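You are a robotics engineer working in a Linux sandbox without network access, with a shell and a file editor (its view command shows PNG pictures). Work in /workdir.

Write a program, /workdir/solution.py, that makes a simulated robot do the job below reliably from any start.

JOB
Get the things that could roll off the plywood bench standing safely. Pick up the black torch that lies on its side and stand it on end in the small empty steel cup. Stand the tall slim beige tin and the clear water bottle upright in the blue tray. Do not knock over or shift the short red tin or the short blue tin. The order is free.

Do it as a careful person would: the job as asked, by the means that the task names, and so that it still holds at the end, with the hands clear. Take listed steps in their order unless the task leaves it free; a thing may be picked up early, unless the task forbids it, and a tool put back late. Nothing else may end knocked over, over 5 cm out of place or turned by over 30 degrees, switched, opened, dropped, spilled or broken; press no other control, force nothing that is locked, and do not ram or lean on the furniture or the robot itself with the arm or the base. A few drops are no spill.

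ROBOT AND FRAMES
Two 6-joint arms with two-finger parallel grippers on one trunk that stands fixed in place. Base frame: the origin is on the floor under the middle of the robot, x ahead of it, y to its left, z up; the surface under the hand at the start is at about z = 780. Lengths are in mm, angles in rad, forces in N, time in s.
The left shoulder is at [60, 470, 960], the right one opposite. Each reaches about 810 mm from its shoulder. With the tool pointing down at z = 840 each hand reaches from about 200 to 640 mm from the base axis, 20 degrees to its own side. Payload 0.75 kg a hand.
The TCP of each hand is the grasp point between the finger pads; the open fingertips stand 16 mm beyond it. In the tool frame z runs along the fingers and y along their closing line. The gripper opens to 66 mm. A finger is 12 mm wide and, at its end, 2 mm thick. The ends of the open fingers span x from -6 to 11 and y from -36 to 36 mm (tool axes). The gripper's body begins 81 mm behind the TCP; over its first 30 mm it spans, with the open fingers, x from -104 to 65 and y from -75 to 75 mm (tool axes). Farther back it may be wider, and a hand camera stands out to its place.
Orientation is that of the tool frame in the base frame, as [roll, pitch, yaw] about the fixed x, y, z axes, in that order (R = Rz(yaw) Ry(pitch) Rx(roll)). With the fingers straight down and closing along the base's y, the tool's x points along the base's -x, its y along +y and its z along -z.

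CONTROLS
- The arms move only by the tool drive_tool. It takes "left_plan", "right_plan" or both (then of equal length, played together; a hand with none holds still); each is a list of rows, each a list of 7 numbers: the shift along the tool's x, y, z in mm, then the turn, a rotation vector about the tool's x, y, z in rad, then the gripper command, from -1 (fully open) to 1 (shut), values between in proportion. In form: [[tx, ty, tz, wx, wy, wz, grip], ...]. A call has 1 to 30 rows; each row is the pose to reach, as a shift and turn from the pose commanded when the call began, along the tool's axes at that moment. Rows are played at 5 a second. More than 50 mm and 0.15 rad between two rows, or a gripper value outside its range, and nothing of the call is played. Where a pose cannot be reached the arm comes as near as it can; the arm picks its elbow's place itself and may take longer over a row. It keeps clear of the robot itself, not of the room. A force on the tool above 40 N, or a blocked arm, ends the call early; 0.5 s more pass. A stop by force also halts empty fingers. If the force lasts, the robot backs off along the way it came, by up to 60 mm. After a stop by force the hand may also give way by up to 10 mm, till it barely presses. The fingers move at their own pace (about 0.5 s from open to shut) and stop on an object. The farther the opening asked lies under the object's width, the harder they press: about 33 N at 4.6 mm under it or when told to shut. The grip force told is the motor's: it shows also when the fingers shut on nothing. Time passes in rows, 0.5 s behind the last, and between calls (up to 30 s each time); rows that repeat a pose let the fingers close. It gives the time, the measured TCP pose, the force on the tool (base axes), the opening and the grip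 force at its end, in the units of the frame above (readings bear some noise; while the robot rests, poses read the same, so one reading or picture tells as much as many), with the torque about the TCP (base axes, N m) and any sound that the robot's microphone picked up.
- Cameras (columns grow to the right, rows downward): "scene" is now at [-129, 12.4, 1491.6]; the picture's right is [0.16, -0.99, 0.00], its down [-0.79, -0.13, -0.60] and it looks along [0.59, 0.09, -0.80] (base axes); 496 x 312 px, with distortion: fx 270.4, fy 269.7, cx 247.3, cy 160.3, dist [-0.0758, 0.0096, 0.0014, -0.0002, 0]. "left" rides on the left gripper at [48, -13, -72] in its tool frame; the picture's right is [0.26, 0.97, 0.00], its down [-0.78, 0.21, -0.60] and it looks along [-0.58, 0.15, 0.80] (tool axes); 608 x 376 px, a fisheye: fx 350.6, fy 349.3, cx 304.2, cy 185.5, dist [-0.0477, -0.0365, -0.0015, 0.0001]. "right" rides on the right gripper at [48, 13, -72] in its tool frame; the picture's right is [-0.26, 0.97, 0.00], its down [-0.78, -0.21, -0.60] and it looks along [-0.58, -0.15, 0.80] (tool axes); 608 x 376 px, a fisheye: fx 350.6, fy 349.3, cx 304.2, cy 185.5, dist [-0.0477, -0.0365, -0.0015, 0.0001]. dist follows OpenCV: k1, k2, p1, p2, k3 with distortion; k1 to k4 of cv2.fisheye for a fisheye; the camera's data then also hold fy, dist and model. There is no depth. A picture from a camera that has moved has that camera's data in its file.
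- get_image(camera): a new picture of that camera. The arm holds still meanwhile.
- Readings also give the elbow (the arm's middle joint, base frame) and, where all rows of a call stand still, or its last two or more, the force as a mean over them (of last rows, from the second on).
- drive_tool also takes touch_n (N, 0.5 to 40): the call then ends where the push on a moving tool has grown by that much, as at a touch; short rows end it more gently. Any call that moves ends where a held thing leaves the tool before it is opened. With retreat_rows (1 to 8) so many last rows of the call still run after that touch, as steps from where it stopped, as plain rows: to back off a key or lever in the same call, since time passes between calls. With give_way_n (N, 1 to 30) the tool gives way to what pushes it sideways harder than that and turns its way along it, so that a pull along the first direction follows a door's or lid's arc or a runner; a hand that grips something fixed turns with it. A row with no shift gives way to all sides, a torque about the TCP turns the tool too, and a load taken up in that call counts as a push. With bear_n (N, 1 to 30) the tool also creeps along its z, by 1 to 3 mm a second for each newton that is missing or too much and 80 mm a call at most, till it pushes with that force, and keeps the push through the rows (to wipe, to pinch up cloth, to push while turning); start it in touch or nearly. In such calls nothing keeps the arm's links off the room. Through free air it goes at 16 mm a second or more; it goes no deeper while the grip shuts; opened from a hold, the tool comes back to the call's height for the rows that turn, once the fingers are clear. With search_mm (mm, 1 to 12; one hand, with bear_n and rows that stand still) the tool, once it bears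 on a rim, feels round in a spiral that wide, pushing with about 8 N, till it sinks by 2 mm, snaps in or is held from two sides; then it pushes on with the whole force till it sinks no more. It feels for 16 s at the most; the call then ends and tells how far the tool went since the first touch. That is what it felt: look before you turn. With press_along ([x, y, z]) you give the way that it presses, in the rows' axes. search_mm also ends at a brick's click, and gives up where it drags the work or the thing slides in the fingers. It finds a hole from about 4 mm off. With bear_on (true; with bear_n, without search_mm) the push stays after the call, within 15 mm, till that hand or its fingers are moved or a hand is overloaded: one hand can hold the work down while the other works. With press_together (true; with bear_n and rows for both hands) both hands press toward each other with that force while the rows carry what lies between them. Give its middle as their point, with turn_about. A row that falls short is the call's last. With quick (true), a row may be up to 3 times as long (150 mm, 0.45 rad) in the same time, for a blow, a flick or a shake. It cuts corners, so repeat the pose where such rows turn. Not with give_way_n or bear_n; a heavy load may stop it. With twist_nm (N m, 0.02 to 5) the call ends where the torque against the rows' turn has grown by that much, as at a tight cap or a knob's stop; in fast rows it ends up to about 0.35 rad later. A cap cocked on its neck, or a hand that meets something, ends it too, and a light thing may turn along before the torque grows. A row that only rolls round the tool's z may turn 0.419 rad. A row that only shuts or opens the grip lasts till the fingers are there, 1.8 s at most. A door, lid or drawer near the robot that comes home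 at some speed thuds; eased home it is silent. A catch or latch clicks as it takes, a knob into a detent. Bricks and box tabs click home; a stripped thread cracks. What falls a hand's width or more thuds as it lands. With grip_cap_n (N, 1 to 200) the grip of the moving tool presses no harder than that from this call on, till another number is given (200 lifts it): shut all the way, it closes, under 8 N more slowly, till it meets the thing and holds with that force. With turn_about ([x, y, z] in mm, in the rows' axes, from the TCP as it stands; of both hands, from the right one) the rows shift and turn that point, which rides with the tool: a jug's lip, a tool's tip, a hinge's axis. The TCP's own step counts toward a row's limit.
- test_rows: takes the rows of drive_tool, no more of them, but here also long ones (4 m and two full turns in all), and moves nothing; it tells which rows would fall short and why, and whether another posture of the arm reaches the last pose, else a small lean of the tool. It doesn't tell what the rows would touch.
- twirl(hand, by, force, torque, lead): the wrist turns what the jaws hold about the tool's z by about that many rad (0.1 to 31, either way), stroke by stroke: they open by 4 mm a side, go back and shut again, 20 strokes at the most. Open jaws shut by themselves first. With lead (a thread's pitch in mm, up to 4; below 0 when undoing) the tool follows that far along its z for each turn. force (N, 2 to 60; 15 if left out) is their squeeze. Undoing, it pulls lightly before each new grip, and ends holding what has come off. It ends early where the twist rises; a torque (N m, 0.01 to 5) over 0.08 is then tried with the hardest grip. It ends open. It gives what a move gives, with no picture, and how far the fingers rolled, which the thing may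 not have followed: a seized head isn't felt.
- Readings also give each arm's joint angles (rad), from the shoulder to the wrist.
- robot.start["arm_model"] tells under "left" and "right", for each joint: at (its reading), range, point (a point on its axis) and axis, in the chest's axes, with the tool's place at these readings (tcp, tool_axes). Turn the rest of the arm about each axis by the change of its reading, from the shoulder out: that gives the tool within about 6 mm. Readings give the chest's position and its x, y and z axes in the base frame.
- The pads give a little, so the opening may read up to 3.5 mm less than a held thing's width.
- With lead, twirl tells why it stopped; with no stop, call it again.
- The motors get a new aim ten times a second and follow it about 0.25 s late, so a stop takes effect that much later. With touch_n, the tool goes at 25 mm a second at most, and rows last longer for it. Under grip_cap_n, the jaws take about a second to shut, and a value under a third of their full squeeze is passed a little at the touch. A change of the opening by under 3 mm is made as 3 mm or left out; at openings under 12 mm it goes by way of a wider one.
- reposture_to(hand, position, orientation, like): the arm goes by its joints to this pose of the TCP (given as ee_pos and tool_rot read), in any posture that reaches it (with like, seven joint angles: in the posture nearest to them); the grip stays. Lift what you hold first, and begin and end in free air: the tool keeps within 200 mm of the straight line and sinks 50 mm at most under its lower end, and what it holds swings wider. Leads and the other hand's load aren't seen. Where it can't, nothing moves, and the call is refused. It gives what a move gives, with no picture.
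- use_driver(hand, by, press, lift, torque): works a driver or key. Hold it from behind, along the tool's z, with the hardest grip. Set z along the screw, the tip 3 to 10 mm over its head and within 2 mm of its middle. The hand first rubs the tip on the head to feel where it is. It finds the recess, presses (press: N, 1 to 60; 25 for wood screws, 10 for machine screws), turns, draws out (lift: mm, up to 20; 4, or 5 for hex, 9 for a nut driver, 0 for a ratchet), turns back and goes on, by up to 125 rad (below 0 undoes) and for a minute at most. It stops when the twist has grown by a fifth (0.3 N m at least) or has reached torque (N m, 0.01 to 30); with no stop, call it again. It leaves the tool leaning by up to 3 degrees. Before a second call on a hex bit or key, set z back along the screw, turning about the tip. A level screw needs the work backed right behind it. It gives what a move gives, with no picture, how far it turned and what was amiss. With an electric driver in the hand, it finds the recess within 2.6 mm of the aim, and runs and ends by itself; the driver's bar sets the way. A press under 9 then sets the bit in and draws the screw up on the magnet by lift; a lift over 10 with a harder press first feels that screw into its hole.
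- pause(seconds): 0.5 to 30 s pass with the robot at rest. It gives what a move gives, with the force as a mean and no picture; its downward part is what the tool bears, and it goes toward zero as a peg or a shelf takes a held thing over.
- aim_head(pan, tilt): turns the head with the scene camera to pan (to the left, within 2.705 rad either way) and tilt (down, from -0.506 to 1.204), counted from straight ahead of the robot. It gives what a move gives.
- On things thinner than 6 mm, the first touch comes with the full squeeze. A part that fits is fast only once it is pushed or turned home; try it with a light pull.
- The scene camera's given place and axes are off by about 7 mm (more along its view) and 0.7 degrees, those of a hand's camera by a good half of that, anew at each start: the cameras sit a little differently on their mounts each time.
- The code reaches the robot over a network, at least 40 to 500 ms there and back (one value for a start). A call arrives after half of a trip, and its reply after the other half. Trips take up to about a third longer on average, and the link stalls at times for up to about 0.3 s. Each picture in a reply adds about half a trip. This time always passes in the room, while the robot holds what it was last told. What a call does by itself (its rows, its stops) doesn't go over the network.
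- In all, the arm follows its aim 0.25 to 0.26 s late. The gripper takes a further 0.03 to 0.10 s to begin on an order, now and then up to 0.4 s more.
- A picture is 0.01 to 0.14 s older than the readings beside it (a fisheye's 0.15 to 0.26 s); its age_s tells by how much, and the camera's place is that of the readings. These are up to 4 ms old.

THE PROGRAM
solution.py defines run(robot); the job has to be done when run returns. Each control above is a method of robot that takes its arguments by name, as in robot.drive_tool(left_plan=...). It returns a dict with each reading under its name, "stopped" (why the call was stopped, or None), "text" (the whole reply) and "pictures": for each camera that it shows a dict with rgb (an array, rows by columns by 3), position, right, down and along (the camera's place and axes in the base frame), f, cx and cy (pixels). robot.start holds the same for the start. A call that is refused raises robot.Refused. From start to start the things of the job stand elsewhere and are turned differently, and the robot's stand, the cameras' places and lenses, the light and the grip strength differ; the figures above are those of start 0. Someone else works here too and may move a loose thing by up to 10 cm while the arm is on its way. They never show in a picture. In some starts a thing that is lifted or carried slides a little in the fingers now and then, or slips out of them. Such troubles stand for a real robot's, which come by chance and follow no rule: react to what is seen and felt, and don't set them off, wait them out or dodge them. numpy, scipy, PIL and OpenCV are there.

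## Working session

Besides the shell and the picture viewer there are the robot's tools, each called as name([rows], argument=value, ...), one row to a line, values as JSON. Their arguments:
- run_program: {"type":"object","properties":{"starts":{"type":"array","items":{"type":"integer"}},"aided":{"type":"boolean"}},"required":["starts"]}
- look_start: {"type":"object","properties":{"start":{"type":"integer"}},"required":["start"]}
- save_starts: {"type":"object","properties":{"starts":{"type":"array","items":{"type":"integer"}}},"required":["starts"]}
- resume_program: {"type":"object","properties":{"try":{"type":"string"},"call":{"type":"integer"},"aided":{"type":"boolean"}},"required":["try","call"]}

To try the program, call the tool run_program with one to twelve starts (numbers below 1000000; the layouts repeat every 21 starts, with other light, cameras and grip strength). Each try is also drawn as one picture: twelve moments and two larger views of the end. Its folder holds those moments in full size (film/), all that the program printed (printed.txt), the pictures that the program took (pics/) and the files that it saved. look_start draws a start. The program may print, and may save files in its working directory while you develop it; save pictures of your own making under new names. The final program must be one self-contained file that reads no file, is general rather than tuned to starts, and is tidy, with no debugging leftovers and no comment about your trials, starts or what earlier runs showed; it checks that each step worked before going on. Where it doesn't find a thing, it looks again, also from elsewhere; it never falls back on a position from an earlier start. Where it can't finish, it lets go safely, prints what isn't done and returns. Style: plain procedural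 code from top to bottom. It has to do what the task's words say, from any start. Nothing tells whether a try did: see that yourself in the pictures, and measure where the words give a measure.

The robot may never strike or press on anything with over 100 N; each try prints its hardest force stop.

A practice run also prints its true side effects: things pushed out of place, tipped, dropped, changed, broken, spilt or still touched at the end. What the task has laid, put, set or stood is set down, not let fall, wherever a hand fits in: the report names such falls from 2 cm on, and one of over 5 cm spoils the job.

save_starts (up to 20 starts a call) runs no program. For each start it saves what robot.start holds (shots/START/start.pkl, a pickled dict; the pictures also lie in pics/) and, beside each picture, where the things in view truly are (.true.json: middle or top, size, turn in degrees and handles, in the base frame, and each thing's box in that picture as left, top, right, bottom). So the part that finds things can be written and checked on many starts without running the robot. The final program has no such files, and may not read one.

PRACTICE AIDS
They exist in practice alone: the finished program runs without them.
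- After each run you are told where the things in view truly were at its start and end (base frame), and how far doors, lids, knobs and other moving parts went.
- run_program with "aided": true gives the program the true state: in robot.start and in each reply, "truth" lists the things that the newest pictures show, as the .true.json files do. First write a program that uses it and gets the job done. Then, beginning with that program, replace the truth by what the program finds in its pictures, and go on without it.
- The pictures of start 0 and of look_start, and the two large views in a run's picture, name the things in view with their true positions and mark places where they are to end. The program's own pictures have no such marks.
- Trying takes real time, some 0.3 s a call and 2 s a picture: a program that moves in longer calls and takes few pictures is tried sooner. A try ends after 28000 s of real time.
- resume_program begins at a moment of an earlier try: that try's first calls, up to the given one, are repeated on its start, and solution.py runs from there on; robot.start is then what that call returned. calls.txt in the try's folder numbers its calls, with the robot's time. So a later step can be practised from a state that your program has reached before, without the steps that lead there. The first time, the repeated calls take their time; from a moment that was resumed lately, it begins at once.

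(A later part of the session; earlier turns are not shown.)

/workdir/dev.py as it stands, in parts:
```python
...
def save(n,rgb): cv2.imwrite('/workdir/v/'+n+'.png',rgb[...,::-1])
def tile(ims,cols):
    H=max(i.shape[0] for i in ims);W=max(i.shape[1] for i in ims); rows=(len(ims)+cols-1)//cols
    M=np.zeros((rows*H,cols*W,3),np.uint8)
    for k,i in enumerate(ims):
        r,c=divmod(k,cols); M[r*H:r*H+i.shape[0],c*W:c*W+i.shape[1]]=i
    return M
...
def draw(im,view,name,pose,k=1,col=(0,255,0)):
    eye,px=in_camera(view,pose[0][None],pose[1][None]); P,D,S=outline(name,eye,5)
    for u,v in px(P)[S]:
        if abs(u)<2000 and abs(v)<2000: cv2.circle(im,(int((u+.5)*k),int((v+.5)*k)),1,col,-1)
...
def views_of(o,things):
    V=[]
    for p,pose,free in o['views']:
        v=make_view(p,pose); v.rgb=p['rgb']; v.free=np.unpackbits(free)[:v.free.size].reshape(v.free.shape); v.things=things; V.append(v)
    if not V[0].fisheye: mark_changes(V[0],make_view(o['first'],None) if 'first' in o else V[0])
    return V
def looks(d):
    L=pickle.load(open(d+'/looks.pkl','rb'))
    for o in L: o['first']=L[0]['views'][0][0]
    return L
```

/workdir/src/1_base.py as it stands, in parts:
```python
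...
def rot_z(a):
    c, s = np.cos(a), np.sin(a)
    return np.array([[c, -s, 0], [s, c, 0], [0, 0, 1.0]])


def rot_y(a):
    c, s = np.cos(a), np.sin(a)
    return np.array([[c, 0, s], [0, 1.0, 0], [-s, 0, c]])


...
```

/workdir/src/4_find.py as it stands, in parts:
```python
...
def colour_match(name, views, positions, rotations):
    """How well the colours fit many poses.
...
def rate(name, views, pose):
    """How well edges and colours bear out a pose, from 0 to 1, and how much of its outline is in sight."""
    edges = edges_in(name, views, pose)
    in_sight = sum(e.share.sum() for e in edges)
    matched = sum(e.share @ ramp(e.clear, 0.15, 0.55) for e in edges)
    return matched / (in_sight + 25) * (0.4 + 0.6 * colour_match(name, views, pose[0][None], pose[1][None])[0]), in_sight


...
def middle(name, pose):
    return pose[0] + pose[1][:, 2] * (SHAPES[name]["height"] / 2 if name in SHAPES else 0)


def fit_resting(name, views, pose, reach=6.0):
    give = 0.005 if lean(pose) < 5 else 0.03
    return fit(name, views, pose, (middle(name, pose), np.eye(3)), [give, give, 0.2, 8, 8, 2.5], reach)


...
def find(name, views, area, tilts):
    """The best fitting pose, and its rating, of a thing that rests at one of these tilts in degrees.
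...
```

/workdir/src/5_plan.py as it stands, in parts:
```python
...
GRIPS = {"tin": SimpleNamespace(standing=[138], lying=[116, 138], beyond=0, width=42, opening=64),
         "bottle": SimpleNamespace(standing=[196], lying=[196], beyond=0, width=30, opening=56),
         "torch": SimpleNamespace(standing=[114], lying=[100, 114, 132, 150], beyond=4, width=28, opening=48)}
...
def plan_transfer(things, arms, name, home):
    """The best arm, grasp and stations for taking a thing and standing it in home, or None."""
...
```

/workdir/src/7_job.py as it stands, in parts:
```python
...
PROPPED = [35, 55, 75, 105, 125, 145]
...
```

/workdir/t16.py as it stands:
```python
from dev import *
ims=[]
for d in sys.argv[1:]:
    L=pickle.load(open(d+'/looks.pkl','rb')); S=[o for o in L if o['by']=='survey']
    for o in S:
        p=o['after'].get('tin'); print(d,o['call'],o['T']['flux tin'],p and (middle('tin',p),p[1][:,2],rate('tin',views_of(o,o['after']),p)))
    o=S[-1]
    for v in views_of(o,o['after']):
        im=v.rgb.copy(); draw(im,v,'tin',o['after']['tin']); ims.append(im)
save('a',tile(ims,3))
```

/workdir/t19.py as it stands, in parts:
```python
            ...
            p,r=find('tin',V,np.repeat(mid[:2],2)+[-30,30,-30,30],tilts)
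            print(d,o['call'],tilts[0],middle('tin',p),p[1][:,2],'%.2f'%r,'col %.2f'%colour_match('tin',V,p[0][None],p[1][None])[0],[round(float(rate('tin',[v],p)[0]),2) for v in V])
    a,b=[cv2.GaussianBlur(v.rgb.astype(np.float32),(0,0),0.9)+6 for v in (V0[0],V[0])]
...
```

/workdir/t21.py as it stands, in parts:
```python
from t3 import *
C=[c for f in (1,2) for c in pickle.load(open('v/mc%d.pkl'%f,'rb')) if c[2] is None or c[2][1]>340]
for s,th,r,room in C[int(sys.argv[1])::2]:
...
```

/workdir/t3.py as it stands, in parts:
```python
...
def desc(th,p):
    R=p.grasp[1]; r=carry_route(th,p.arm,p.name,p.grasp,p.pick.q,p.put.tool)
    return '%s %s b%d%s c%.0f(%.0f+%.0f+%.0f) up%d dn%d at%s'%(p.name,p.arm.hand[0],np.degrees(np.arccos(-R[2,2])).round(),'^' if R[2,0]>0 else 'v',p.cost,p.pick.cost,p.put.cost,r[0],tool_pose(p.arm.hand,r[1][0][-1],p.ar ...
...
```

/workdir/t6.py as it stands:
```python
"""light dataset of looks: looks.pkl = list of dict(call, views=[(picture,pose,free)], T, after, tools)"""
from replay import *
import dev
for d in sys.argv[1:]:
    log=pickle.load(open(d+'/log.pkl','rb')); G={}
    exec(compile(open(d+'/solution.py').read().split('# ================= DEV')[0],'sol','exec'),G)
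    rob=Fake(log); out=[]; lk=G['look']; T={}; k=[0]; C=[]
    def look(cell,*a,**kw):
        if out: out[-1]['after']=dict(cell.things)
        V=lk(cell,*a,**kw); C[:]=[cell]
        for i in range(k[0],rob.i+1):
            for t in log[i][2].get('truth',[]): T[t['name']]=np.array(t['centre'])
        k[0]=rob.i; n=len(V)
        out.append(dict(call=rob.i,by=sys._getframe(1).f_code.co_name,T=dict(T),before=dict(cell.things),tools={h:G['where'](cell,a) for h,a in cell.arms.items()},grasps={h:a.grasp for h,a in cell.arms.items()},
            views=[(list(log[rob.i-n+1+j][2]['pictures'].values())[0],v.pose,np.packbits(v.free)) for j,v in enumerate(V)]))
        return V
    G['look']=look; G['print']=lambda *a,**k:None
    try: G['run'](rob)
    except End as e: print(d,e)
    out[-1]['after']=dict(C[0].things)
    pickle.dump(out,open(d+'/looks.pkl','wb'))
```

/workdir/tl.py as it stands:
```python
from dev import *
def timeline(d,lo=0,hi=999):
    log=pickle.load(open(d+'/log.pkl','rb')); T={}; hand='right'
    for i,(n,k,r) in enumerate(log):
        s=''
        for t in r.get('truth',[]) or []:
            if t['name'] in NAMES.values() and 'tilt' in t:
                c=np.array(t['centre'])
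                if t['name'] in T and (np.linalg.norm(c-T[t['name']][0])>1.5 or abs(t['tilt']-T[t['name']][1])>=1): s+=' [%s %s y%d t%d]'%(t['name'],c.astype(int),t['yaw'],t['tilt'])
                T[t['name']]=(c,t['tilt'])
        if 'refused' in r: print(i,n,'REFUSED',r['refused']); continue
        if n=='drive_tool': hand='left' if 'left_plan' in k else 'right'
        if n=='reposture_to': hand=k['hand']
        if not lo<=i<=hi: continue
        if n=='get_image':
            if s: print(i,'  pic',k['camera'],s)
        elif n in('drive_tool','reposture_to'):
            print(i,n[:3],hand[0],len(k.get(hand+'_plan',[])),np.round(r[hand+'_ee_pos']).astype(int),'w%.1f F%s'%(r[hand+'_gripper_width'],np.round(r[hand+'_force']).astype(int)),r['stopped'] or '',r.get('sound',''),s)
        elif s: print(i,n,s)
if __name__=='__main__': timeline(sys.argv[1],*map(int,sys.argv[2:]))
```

run_program(starts=[23,24,27,28,29,31], aided=true)

```text
start 23: the program ran to its end; ended at 294 s after 246 calls; force stops 0; side effects: sill tin was dropped, not set down; flux tin was let fall 7 cm into its place; picture: runs/011_start23/film.png
truly, at the start (base frame, mm): torch middle [330.0, 12.0, 802.0], turned -154.0 degrees; counting cup middle [480.0, 50.0, 815.0], turned -180.0 degrees; flux tin middle [475.0, -58.0, 865.0], turned -148.0 degrees; blue tray middle [640.0, -120.0, 797.0], turned -90.0 degrees; water bottle middle [334.0, -312.0, 881.0], turned -158.0 degrees; paste tin middle [710.0, -120.0, 818.0], turned -180.0 degrees; lid middle [334.0, -312.0, 980.0], turned -158.0 degrees; tips tin middle [480.0, 200.0, 805.0], turned -180.0 degrees; greasy nozzle middle [544.0, 99.0, 800.0], turned -164.0 degrees; greasy nozzle middle [547.0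, 152.0, 800.0], turned -66.0 degrees; greasy nozzle middle [543.0, 201.0, 800.0], turned -58.0 degrees; greasy nozzle middle [588.0, 101.0, 800.0], turned -2.0 degrees; greasy nozzle middle [588.0, 147.0, 800.0], turned 119.0 degrees; greasy nozzle middle [587.0, 199.0, 800.0], turned 70.0 degrees; ultrasonic cleaner power switch middle [659.0, 85.0, 830.0], turned to 0.0 degrees (shut 0.0, open 90.0); red tray middle [610.0, -300.0, 797.0], turned -90.0 degrees
truly, at the end (base frame, mm): torch middle [478.0, 46.0, 866.0], turned 20.0 degrees; counting cup middle [480.0, 50.0, 815.0], turned 180.0 degrees; flux tin middle [585.0, -70.0, 868.0], turned -165.0 degrees; blue tray middle [640.0, -120.0, 797.0], turned -90.0 degrees; water bottle middle [568.0, -152.0, 884.0], turned -135.0 degrees; paste tin middle [710.0, -120.0, 818.0], turned 180.0 degrees; lid middle [568.0, -152.0, 983.0], turned -135.0 degrees; tips tin middle [480.0, 200.0, 805.0], turned -180.0 degrees; magnetised punch middle [570.0, 372.0, 802.0], turned -83.0 degrees; magnetised punch middle [564.0, 429.0, 802.0], turned -25.0 degrees; greasy nozzle middle [543.0, 201.0, 800.0], turned -58.0 degrees; magnetised punch middle [615.0, 372.0, 802.0], turned 171.0 degrees
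truly, parts that move: ultrasonic cleaner power switch turns from 0 (shut) to 90 (open) degrees: 0 at the start, 0 to 0 on the way, 0 at the end; ultrasonic cleaner lid turns from 0 (shut) to 105 (open) degrees: -0 at the start, -0 to -0 on the way, -0 at the end
INJECTED DROP ('tin', 'across', 1.0) 79
Checking the load: the right arm was stopped: the held thing left the tool.
Starting over: the tin has slipped out of the fingers.
Done: the torch stands in the cup, and the tin and the bottle stand in the tray.

start 24: the program ran to its end; ended at 305 s after 250 calls; force stops 0; side effects: none; picture: runs/011_start24/film.png
truly, at the start (base frame, mm): torch middle [370.0, 146.0, 802.0], turned -101.0 degrees; counting cup middle [480.0, 100.0, 815.0], turned 180.0 degrees; flux tin middle [451.0, 8.0, 865.0], turned -28.0 degrees; blue tray middle [640.0, -70.0, 797.0], turned -90.0 degrees; water bottle middle [420.0, -299.0, 881.0], turned 158.0 degrees; paste tin middle [710.0, -70.0, 818.0], turned 180.0 degrees; lid middle [420.0, -299.0, 980.0], turned 158.0 degrees; red tray middle [610.0, -250.0, 797.0], turned -90.0 degrees; tips tin middle [480.0, 250.0, 805.0], turned 180.0 degrees; greasy nozzle middle [545.0, 149.0, 800.0], turned -164.0 degrees; greasy nozzle middle [547.0, 202.0, 800.0], turned -66.0 degrees; greasy nozzle middle [543.0, 251.0, 800.0], turned -58.0 degrees; greasy nozzle middle [588.0, 151.0, 800.0], turned -2.0 degrees
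truly, at the end (base frame, mm): torch middle [480.0, 97.0, 866.0], turned -3.0 degrees; counting cup middle [480.0, 100.0, 815.0], turned 180.0 degrees; flux tin middle [587.0, -117.0, 868.0], turned -44.0 degrees; blue tray middle [640.0, -70.0, 797.0], turned -90.0 degrees; water bottle middle [567.0, -35.0, 884.0], turned -160.0 degrees; paste tin middle [710.0, -70.0, 818.0], turned 180.0 degrees; tips tin middle [480.0, 250.0, 805.0], turned 180.0 degrees; greasy nozzle middle [543.0, 251.0, 800.0], turned -58.0 degrees; magnetised punch middle [570.0, 422.0, 802.0], turned -83.0 degrees; lid middle [567.0, -35.0, 983.0], turned -160.0 degrees; magnetised punch middle [564.0, 478.0, 802.0], turned -25.0 degrees; greasy nozzle middle [547.0, 202.0, 800.0], turned -66.0 degrees
truly, parts that move: ultrasonic cleaner power switch turns from 0 (shut) to 90 (open) degrees: 0 at the start, 0 to 0 on the way, 0 at the end; ultrasonic cleaner lid turns from 0 (shut) to 105 (open) degrees: -0 at the start, -0 to -0 on the way, -0 at the end
INJECTED DROP ('tin', 'across', 0.4) 81
Checking the load: the right arm was stopped: the held thing left the tool.
Starting over: the tin has slipped out of the fingers.
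Done: the torch stands in the cup, and the tin and the bottle stand in the tray.

start 27: the program ran to its end; ended at 258 s after 193 calls; force stops 0; side effects: none; picture: runs/011_start27/film.png
truly, at the start (base frame, mm): torch middle [350.0, 139.0, 802.0], turned 111.0 degrees; counting cup middle [480.0, 100.0, 815.0], turned -180.0 degrees; flux tin middle [474.0, -61.0, 865.0], turned 138.0 degrees; blue tray middle [640.0, -70.0, 797.0], turned -90.0 degrees; water bottle middle [295.0, -192.0, 881.0], turned 60.0 degrees; paste tin middle [710.0, -70.0, 818.0], turned -180.0 degrees; lid middle [295.0, -192.0, 980.0], turned 60.0 degrees; tips tin middle [480.0, 250.0, 805.0], turned -180.0 degrees; greasy nozzle middle [544.0, 149.0, 800.0], turned -164.0 degrees; greasy nozzle middle [547.0, 202.0, 800.0], turned -66.0 degrees; greasy nozzle middle [543.0, 251.0, 800.0], turned -58.0 degrees; greasy nozzle middle [588.0, 151.0, 800.0], turned -2.0 degrees; greasy nozzle middle [588.0, 197.0, 800.0], turned 119.0 degrees; greasy nozzle middle [587.0, 249.0, 800.0], turned 70.0 degrees; ultrasonic cleaner power switch middle [659.0, 135.0, 830.0], turned to 0.0 degrees (shut 0.0, open 90.0)
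truly, at the end (base frame, mm): torch middle [561.0, 79.0, 841.0], turned 165.0 degrees; counting cup middle [480.0, 98.0, 815.0], turned -178.0 degrees; flux tin middle [558.0, -117.0, 868.0], turned 120.0 degrees; blue tray middle [640.0, -70.0, 797.0], turned -90.0 degrees; water bottle middle [564.0, -31.0, 884.0], turned 85.0 degrees; paste tin middle [710.0, -70.0, 818.0], turned -180.0 degrees; tips tin middle [480.0, 250.0, 805.0], turned -180.0 degrees; greasy nozzle middle [543.0, 251.0, 800.0], turned -58.0 degrees; magnetised punch middle [570.0, 422.0, 802.0], turned -83.0 degrees; magnetised punch middle [564.0, 479.0, 802.0], turned -25.0 degrees; lid middle [564.0, -31.0, 983.0], turned 85.0 degrees; greasy nozzle middle [547.0, 202.0, 800.0], turned -66.0 degrees; greasy nozzle middle [587.0, 249.0, 800.0], turned 70.0 degrees
truly, parts that move: ultrasonic cleaner power switch turns from 0 (shut) to 90 (open) degrees: 0 at the start, 0 to 0 on the way, 0 at the end; ultrasonic cleaner lid turns from 0 (shut) to 105 (open) degrees: -0 at the start, -0 to -0 on the way, -0 at the end
INJECTED DROP ('torch', 'across', 0.8) 179
Checking the load: the left arm was stopped: the held thing left the tool.
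Starting over: the torch has slipped out of the fingers.
Not done: the torch does not stand in the cup.

start 28: the program ran to its end; ended at 322 s after 250 calls; force stops 0; side effects: none; picture: runs/011_start28/film.png
truly, at the start (base frame, mm): torch middle [262.0, 142.0, 802.0], turned -115.0 degrees; counting cup middle [480.0, 100.0, 815.0], turned 180.0 degrees; flux tin middle [382.0, -24.0, 865.0], turned 32.0 degrees; blue tray middle [640.0, -70.0, 797.0], turned -90.0 degrees; water bottle middle [383.0, -196.0, 881.0], turned -158.0 degrees; paste tin middle [710.0, -70.0, 818.0], turned 180.0 degrees; lid middle [383.0, -196.0, 980.0], turned -158.0 degrees; tips tin middle [480.0, 250.0, 805.0], turned 180.0 degrees; greasy nozzle middle [545.0, 149.0, 800.0], turned -164.0 degrees; greasy nozzle middle [547.0, 202.0, 800.0], turned -66.0 degrees; greasy nozzle middle [543.0, 251.0, 800.0], turned -58.0 degrees; greasy nozzle middle [588.0, 151.0, 800.0], turned -2.0 degrees; greasy nozzle middle [588.0, 197.0, 800.0], turned 119.0 degrees; greasy nozzle middle [588.0, 249.0, 800.0], turned 70.0 degrees; red tray middle [610.0, -250.0, 797.0], turned -90.0 degrees; ultrasonic cleaner power switch middle [659.0, 135.0, 830.0], turned to 0.0 degrees (shut 0.0, open 90.0)
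truly, at the end (base frame, mm): torch middle [509.0, 92.0, 857.0], turned 167.0 degrees; counting cup middle [483.0, 99.0, 815.0], turned -179.0 degrees; flux tin middle [586.0, -117.0, 868.0], turned 28.0 degrees; blue tray middle [640.0, -70.0, 797.0], turned -90.0 degrees; water bottle middle [566.0, -28.0, 884.0], turned -97.0 degrees; paste tin middle [710.0, -70.0, 818.0], turned -180.0 degrees; tips tin middle [480.0, 250.0, 805.0], turned 180.0 degrees; greasy nozzle middle [543.0, 251.0, 800.0], turned -58.0 degrees; magnetised punch middle [570.0, 422.0, 802.0], turned -83.0 degrees; magnetised punch middle [564.0, 478.0, 802.0], turned -25.0 degrees; greasy nozzle middle [547.0, 202.0, 800.0], turned -66.0 degrees; lid middle [566.0, -28.0, 983.0], turned -97.0 degrees; greasy nozzle middle [588.0, 249.0, 800.0], turned 70.0 degrees
truly, parts that move: ultrasonic cleaner power switch turns from 0 (shut) to 90 (open) degrees: 0 at the start, 0 to 0 on the way, 0 at the end; ultrasonic cleaner lid turns from 0 (shut) to 105 (open) degrees: -0 at the start, -0 to -0 on the way, -0 at the end
Checking the load: the left arm was stopped: stopped in row 7 (left hand): the held thing left the tool; the commanded pose is now the measured one.
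Starting over: the torch has slipped out of the fingers.
INJECTED DROP ('torch', 'across', 1.0) 217
Checking the load: the left arm was stopped: the held thing left the tool.
Starting over: the torch has slipped out of the fingers.
Not done: the torch does not stand in the cup.

start 29: the program ran to its end; ended at 347 s after 254 calls; force stops 0; side effects: none; picture: runs/011_start29/film.png
truly, at the start (base frame, mm): torch middle [334.0, 64.0, 802.0], turned 51.0 degrees; counting cup middle [480.0, 100.0, 815.0], turned -180.0 degrees; flux tin middle [358.0, -70.0, 865.0], turned -60.0 degrees; blue tray middle [640.0, -70.0, 797.0], turned -90.0 degrees; water bottle middle [450.0, -125.0, 881.0], turned 148.0 degrees; paste tin middle [710.0, -70.0, 818.0], turned -180.0 degrees; lid middle [450.0, -125.0, 980.0], turned 148.0 degrees; tips tin middle [480.0, 250.0, 805.0], turned -180.0 degrees; greasy nozzle middle [544.0, 149.0, 800.0], turned -164.0 degrees; greasy nozzle middle [547.0, 202.0, 800.0], turned -66.0 degrees; greasy nozzle middle [543.0, 251.0, 800.0], turned -58.0 degrees; greasy nozzle middle [588.0, 151.0, 800.0], turned -2.0 degrees; greasy nozzle middle [588.0, 197.0, 800.0], turned 119.0 degrees; greasy nozzle middle [587.0, 249.0, 800.0], turned 70.0 degrees; ultrasonic cleaner power switch middle [659.0, 135.0, 830.0], turned to 0.0 degrees (shut 0.0, open 90.0); red tray middle [610.0, -250.0, 797.0], turned -90.0 degrees
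truly, at the end (base frame, mm): torch middle [488.0, 100.0, 866.0], turned 82.0 degrees; counting cup middle [485.0, 100.0, 815.0], turned -179.0 degrees; flux tin middle [558.0, -26.0, 868.0], turned -41.0 degrees; blue tray middle [640.0, -70.0, 797.0], turned -90.0 degrees; water bottle middle [566.0, -103.0, 884.0], turned 103.0 degrees; paste tin middle [710.0, -70.0, 818.0], turned -180.0 degrees; tips tin middle [480.0, 250.0, 805.0], turned -180.0 degrees; lid middle [566.0, -103.0, 983.0], turned 103.0 degrees; greasy nozzle middle [543.0, 251.0, 800.0], turned -58.0 degrees; magnetised punch middle [570.0, 422.0, 802.0], turned -83.0 degrees; magnetised punch middle [564.0, 479.0, 802.0], turned -25.0 degrees; greasy nozzle middle [547.0, 202.0, 800.0], turned -66.0 degrees; greasy nozzle middle [587.0, 249.0, 800.0], turned 70.0 degrees
truly, parts that move: ultrasonic cleaner power switch turns from 0 (shut) to 90 (open) degrees: 0 at the start, 0 to 0 on the way, 0 at the end; ultrasonic cleaner lid turns from 0 (shut) to 105 (open) degrees: -0 at the start, -0 to -0 on the way, -0 at the end
INJECTED DROP ('torch', 'across', 0.65) 175
Checking the load: the right arm was stopped: the held thing left the tool.
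Starting over: the torch has slipped out of the fingers.
Starting over: the torch is no longer where it was.
Done: the torch stands in the cup, and the tin and the bottle stand in the tray.

start 31: the program ran to its end; ended at 400 s after 288 calls; force stops 0; side effects: none; picture: runs/011_start31/film.png
truly, at the start (base frame, mm): torch middle [317.0, 176.0, 802.0], turned -146.0 degrees; counting cup middle [423.0, -13.0, 815.0], turned 80.0 degrees; flux tin middle [320.0, -52.0, 865.0], turned 49.0 degrees; blue tray middle [640.0, -120.0, 797.0], turned -90.0 degrees; water bottle middle [404.0, -331.0, 881.0], turned -13.0 degrees; paste tin middle [710.0, -120.0, 818.0], turned 180.0 degrees; lid middle [404.0, -331.0, 980.0], turned -13.0 degrees; tips tin middle [480.0, 200.0, 805.0], turned 180.0 degrees; greasy nozzle middle [545.0, 99.0, 800.0], turned -164.0 degrees; greasy nozzle middle [547.0, 152.0, 800.0], turned -66.0 degrees; greasy nozzle middle [543.0, 201.0, 800.0], turned -58.0 degrees; greasy nozzle middle [588.0, 101.0, 800.0], turned -2.0 degrees; greasy nozzle middle [588.0, 147.0, 800.0], turned 119.0 degrees; greasy nozzle middle [588.0, 199.0, 800.0], turned 70.0 degrees; ultrasonic cleaner power switch middle [659.0, 85.0, 830.0], turned to 0.0 degrees (shut 0.0, open 90.0)
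truly, at the end (base frame, mm): torch middle [423.0, -13.0, 866.0], turned -86.0 degrees; counting cup middle [423.0, -13.0, 815.0], turned 80.0 degrees; flux tin middle [555.0, -165.0, 868.0], turned 10.0 degrees; blue tray middle [640.0, -120.0, 797.0], turned -90.0 degrees; water bottle middle [591.0, -83.0, 884.0], turned -115.0 degrees; paste tin middle [710.0, -120.0, 818.0], turned 180.0 degrees; tips tin middle [480.0, 200.0, 805.0], turned 180.0 degrees; magnetised punch middle [570.0, 372.0, 802.0], turned -83.0 degrees; magnetised punch middle [564.0, 428.0, 802.0], turned -25.0 degrees; lid middle [591.0, -83.0, 983.0], turned -115.0 degrees; greasy nozzle middle [543.0, 201.0, 800.0], turned -58.0 degrees; magnetised punch middle [615.0, 372.0, 802.0], turned 171.0 degrees; magnetised punch middle [615.0, 422.0, 802.0], turned -22.0 degrees
truly, parts that move: ultrasonic cleaner power switch turns from 0 (shut) to 90 (open) degrees: 0 at the start, 0 to 0 on the way, 0 at the end; ultrasonic cleaner lid turns from 0 (shut) to 105 (open) degrees: -0 at the start, -0 to -0 on the way, -0 at the end
INJECTED DROP ('bottle', 'across', 0.65) 83
Checking the load: the right arm was stopped: the held thing left the tool.
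Starting over: the bottle has slipped out of the fingers.
Checking the load: the right arm was stopped: stopped in row 5 (right hand): the held thing left the tool; the commanded pose is now the measured one.
Starting over: the bottle has slipped out of the fingers.
Done: the torch stands in the cup, and the tin and the bottle stand in the tray.
```

```bash
cd /workdir; export OMP_NUM_THREADS=1; python3 tl.py runs/011_start23 76 135 | cut -c1-150; echo; python3 tl.py runs/011_start28 165 178 | cut -c1-230;  python3 tl.py runs/011_start28 215 260 | cut -c1-190; echo; python3 tl.py runs/011_start31 83 160 | grep "bottle\|stopped"| cut -c1-230
```

```text
79 dri r 5 [560 -77 990] w0.0 F[-2  0  1] the held thing left the tool   [flux tin [557 -76 868] y-166 t0]
84 dri r 2 [561 -77 990] w64.0 F[9 5 2]   
85 dri r 10 [ 533 -150 1042] w64.0 F[17  7  0]   
86 rep r 0 [ 318 -361 1130] w64.0 F[11  4  6]   
87 dri r 2 [ 318 -362 1130] w64.0 F[2 1 4]   
92 rep r 0 [ 489 -100 1036] w64.0 F[-10 -12  -1]   
93 rep r 0 [ 490 -102  969] w64.0 F[0 3 5]   
98 dri r 5 [529 -95 948] w64.0 F[-10 -10   1]   
103 dri r 4 [564 -88 920] w64.0 F[-10 -10   2]   
104 dri r 1 [565 -87 922] w64.0 F[-6 -5  3]   
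105 dri r 2 [561 -88 916] w64.0 F[3 1 4]   
110 dri r 2 [566 -88 922] w64.0 F[-10  -8   2]   
111 dri r 2 [563 -89 918] w64.0 F[3 1 4]   
112 dri r 1 [566 -87 922] w64.0 F[-12 -12   2]   
113 dri r 2 [566 -88 922] w42.0 F[-6 -6  3]    [flux tin [558 -77 868] y-166 t1]
114 dri r 7 [564 -88 974] w42.0 F[  1   0 -10]    [flux tin [556 -78 921] y-166 t1]
115 dri r 1 [565 -88 983] w42.0 F[ 1  1 -9]    [flux tin [558 -78 930] y-166 t0]
116 pause  [flux tin [559 -77 933] y-166 t1]
120 dri r 3 [591 -82 988] w42.0 F[-14 -14  -4]    [flux tin [584 -74 935] y-165 t1]
125 dri r 3 [590 -80 964] w42.0 F[2 2 4]    [flux tin [582 -71 911] y-166 t0]
126 dri r 3 [594 -82 966] w42.0 F[-1  0 -9]    [flux tin [586 -73 913] y-166 t0]
131 dri r 5 [591 -82 939] w42.0 F[2 3 4]    [flux tin [583 -73 886] y-166 t0]
132 dri r 5 [594 -85 922] w42.0 F[-3 -3  2]    [flux tin [586 -75 868] y-166 t1]
133 dri r 3 [592 -81 922] w42.0 F[1 1 5]    [flux tin [585 -71 868] y-166 t0]
134 dri r 5 [595 -81 922] w42.0 F[ 8 10 10]    [flux tin [586 -70 868] y-165 t1]

168 dri l 5 [264 159 800] w47.9 F[-8  8  6]   
169 dri l 2 [260 162 796] w47.9 F[ 2 -2  5]   
170 dri l 1 [263 161 799] w47.9 F[-9  6  5]   
175 dri l 2 [259 165 795] w47.9 F[ 2 -2  5]   
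176 dri l 1 [263 162 796] w47.9 F[-9  6  6]   
177 dri l 1 [260 163 795] w47.9 F[ 10  -6 -10]   
178 dri l 2 [260 163 796] w28.9 F[ 9 -7 -3]    [torch [260 142 802] y-114 t0]
217 dri l 20 [ 470   80 1026] w0.0 F[-1  2  2] the held thing left the tool   [torch [509  92 857] y167 t46] [counting cup [483  99 815] y-179 t0]
222 dri l 2 [ 470   80 1027] w48.3 F[-2  3  2]   
223 dri l 9 [ 391   85 1077] w48.3 F[  9 -17   0]   
224 rep l 0 [ 391   87 1169] w48.3 F[ 1 -1 -8]   
225 rep l 0 [ 320  360 1159] w48.3 F[12 -5  8]   
226 rep l 0 [ 320  361 1131] w48.3 F[13 -4 10]   
227 dri l 2 [ 320  360 1130] w66.1 F[12 -2  9]   
232 rep l 0 [ 321  360 1158] w66.1 F[ -9   4 -12]   
233 rep l 0 [ 421  103 1169] w66.1 F[-8 14 -6]   
234 rep l 0 [ 420  101 1089] w66.1 F[ 0 -4  7]   
237 rep l 0 [ 421  104 1170] w66.1 F[ 0  1 -9]   
238 rep l 0 [ 340  120 1162] w66.1 F[-14  16 -17]   
239 rep l 0 [ 340  120 1068] w66.1 F[ 14 -16   8]   
242 rep l 0 [ 319  360 1130] w66.1 F[11 -4  5]   
243 rep r 0 [ 420 -100 1089] w66.1 F[ -8 -11  -4]   
246 rep r 0 [ 340 -120 1070] w66.1 F[-13 -15 -11]   
249 rep r 0 [ 319 -360 1130] w66.1 F[12  4  8]   

83 dri r 13 [ 496 -234 1036] w0.0 F[-8 -8 -1] the held thing left the tool   [water bottle [ 390 -114  812] y71 t90]
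112 dri r 11 [ 330  -57 1024] w42.0 F[  0   1 -10]    [flux tin [322 -55 958] y49 t1] [water bottle [ 385 -128  812] y71 t90]
```

```bash
cd /workdir; export OMP_NUM_THREADS=1; (python3 t6.py runs/011_start27 > v/t6a.txt 2>&1 &) ; python3 t6.py runs/011_start28 > v/t6b.txt 2>&1; while pgrep -f t6.py >/dev/null; do sleep 3; done; sed -e "s/'tin'/'torch'/g; s/'flux tin'/'torch'/; s/pickle.load(open(d+'\/looks.pkl','rb'))/looks(d)/; s/for o in S:/for o in S[-1:]:/" t16.py > t22.py; python3 t22.py runs/011_start27 runs/011_start28
```

```text
runs/011_start27 192 [561.  79. 841.] (array([558.86,  78.79, 839.22]), array([ 0.79, -0.17, -0.59]), (np.float64(0.5921638609528296), np.float32(183.91685)))
runs/011_start28 248 [509.  92. 857.] (array([ 584.29, -122.  ,  864.73]), array([-0., -0.,  1.]), (np.float64(0.27667725870283993), np.float32(16.089272)))
```

View /workdir/v/a.png

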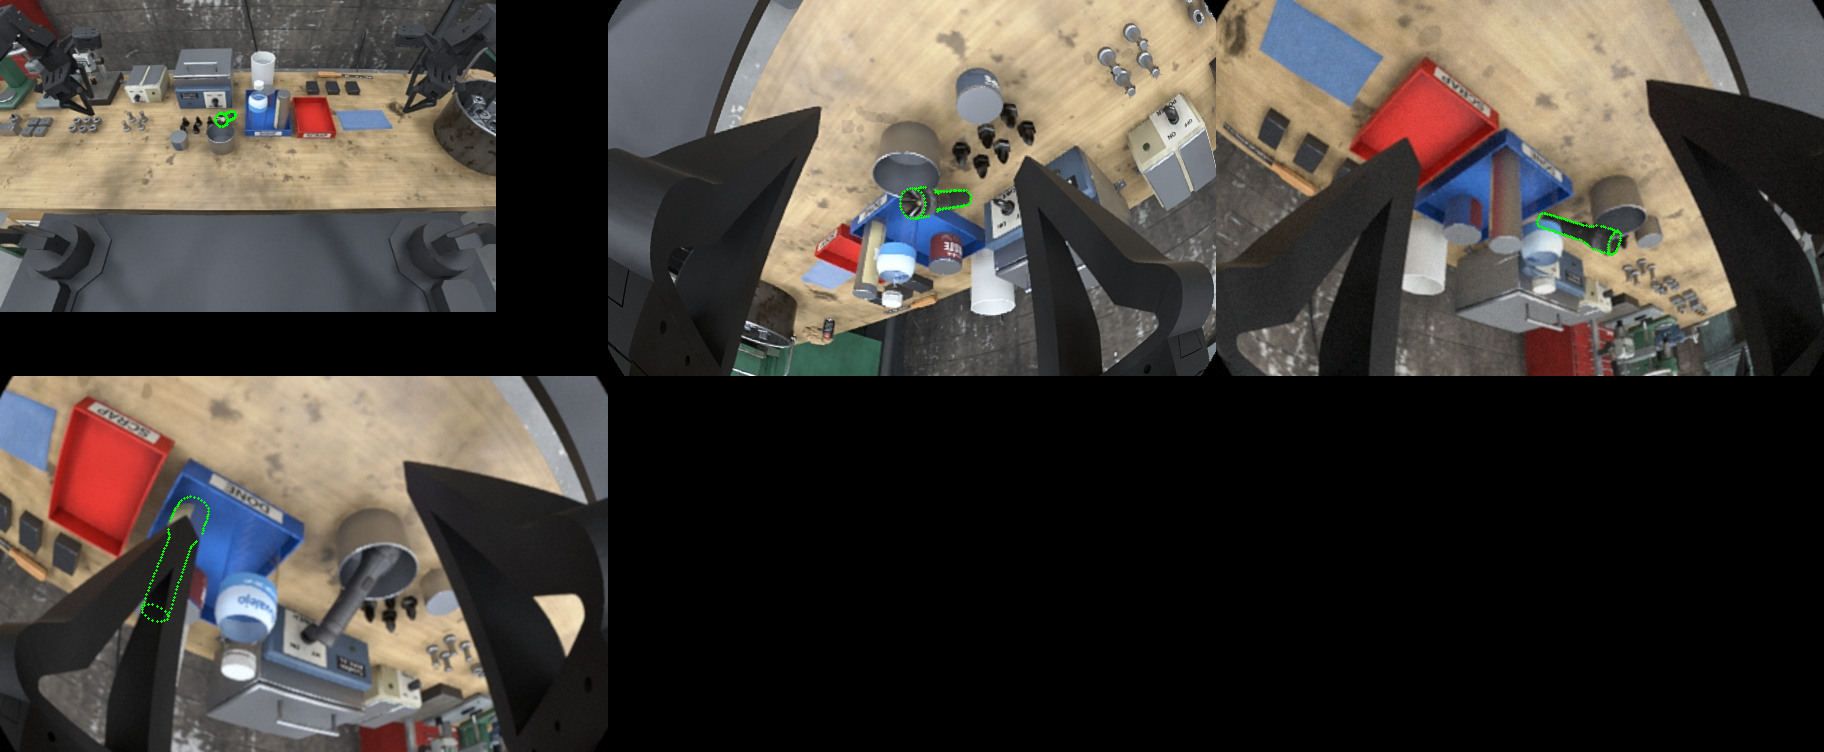

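```bash
cd /workdir; export OMP_NUM_THREADS=1; cat > t23.py <<'EOF'
from dev import *
from t3 import desc,arms
L=looks('runs/011_start28'); o=[o for o in L if len(o['views'])==3][-1]; th=dict(o['before']); V=views_of(o,th); print(o['call'],middle('torch',th['torch']),th['cup'][0])
for tilts in ([35],[45],[55],PROPPED):
    p,r=find('torch',V,np.repeat(middle('torch',th['torch'])[:2],2)+[-130,130,-130,130],tilts)
    print(tilts,middle('torch',p),p[1][:,2],'%.2f'%r,'col %.2f'%colour_match('torch',V,p[0][None],p[1][None])[0],rate('torch',V,p)[1])
ax=np.array([np.cos(np.radians(-13))*np.sin(np.radians(44)),np.sin(np.radians(-13))*np.sin(np.radians(44)),np.cos(np.radians(44))])
p=(np.array([509,92,857])-83.5*ax,rot_z(np.radians(-13))@rot_y(np.radians(44))); p,r=fit_resting('torch',V,p)
print('true',middle('torch',p),p[1][:,2],'%.2f'%r,'col %.2f'%colour_match('torch',V,p[0][None],p[1][None])[0],rate('torch',V,p)[1])
ims=[]
for v in V:
    im=v.rgb.copy(); draw(im,v,'torch',p); ims.append(im)
save('a',tile(ims,3))
th['torch']=p
for home in ('cup','bench'):
    pl=plan_transfer(th,arms,'torch',home); print(home,pl and (pl.grasp[0][2],desc(th,pl)))
th27=looks('runs/011_start27')[-1]['after']
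C=[th27]+[c[1] for f in (1,2) for c in pickle.load(open('v/mc%d.pkl'%f,'rb')) if c[2] is None or c[2][1]>460]
GRIPS['torch']=SimpleNamespace(standing=[22],lying=[22],beyond=0,width=43,opening=64)
for th in C:
    pl=plan_transfer(th,arms,'torch','bench'); print('head',middle('torch',th['torch']),pl and desc(th,pl))
EOF
python3 t23.py
```

```text
231 [479.59  92.35 998.07] [477.48  94.2  776.44]
[35] [530.2   90.87 860.62] [ 0.49 -0.32  0.81] 0.33 col 0.71 169.99039
[45] [507.05  88.48 852.14] [ 0.71 -0.18  0.68] 0.48 col 0.75 163.23788
[55] [511.57  83.33 847.96] [ 0.77 -0.26  0.58] 0.38 col 0.67 159.40646
[35, 55, 75, 105, 125, 145] [530.2   90.87 860.62] [ 0.49 -0.32  0.81] 0.33 col 0.71 169.99039
true [504.41  91.67 855.18] [ 0.66 -0.11  0.74] 0.36 col 0.66 161.4945
cup (np.float64(115.6904730469628), 'torch l b65^ c179(81+0+75) up101 dn64 at[0. 0.] e1.02')
bench (np.float64(114.83164676327104), 'torch l b78v c202(101+0+80) up101 dn100 at[-77. -94.] e1.18')
head [558.86  78.79 839.22] None
head [416.18  22.75 799.39] None
head [328.26 169.66 799.39] None
head [420.42  62.31 799.39] None
head [427.86  62.18 799.39] None
head [427.75 -13.4  799.39] None
head [320.38 192.38 799.39] None
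```

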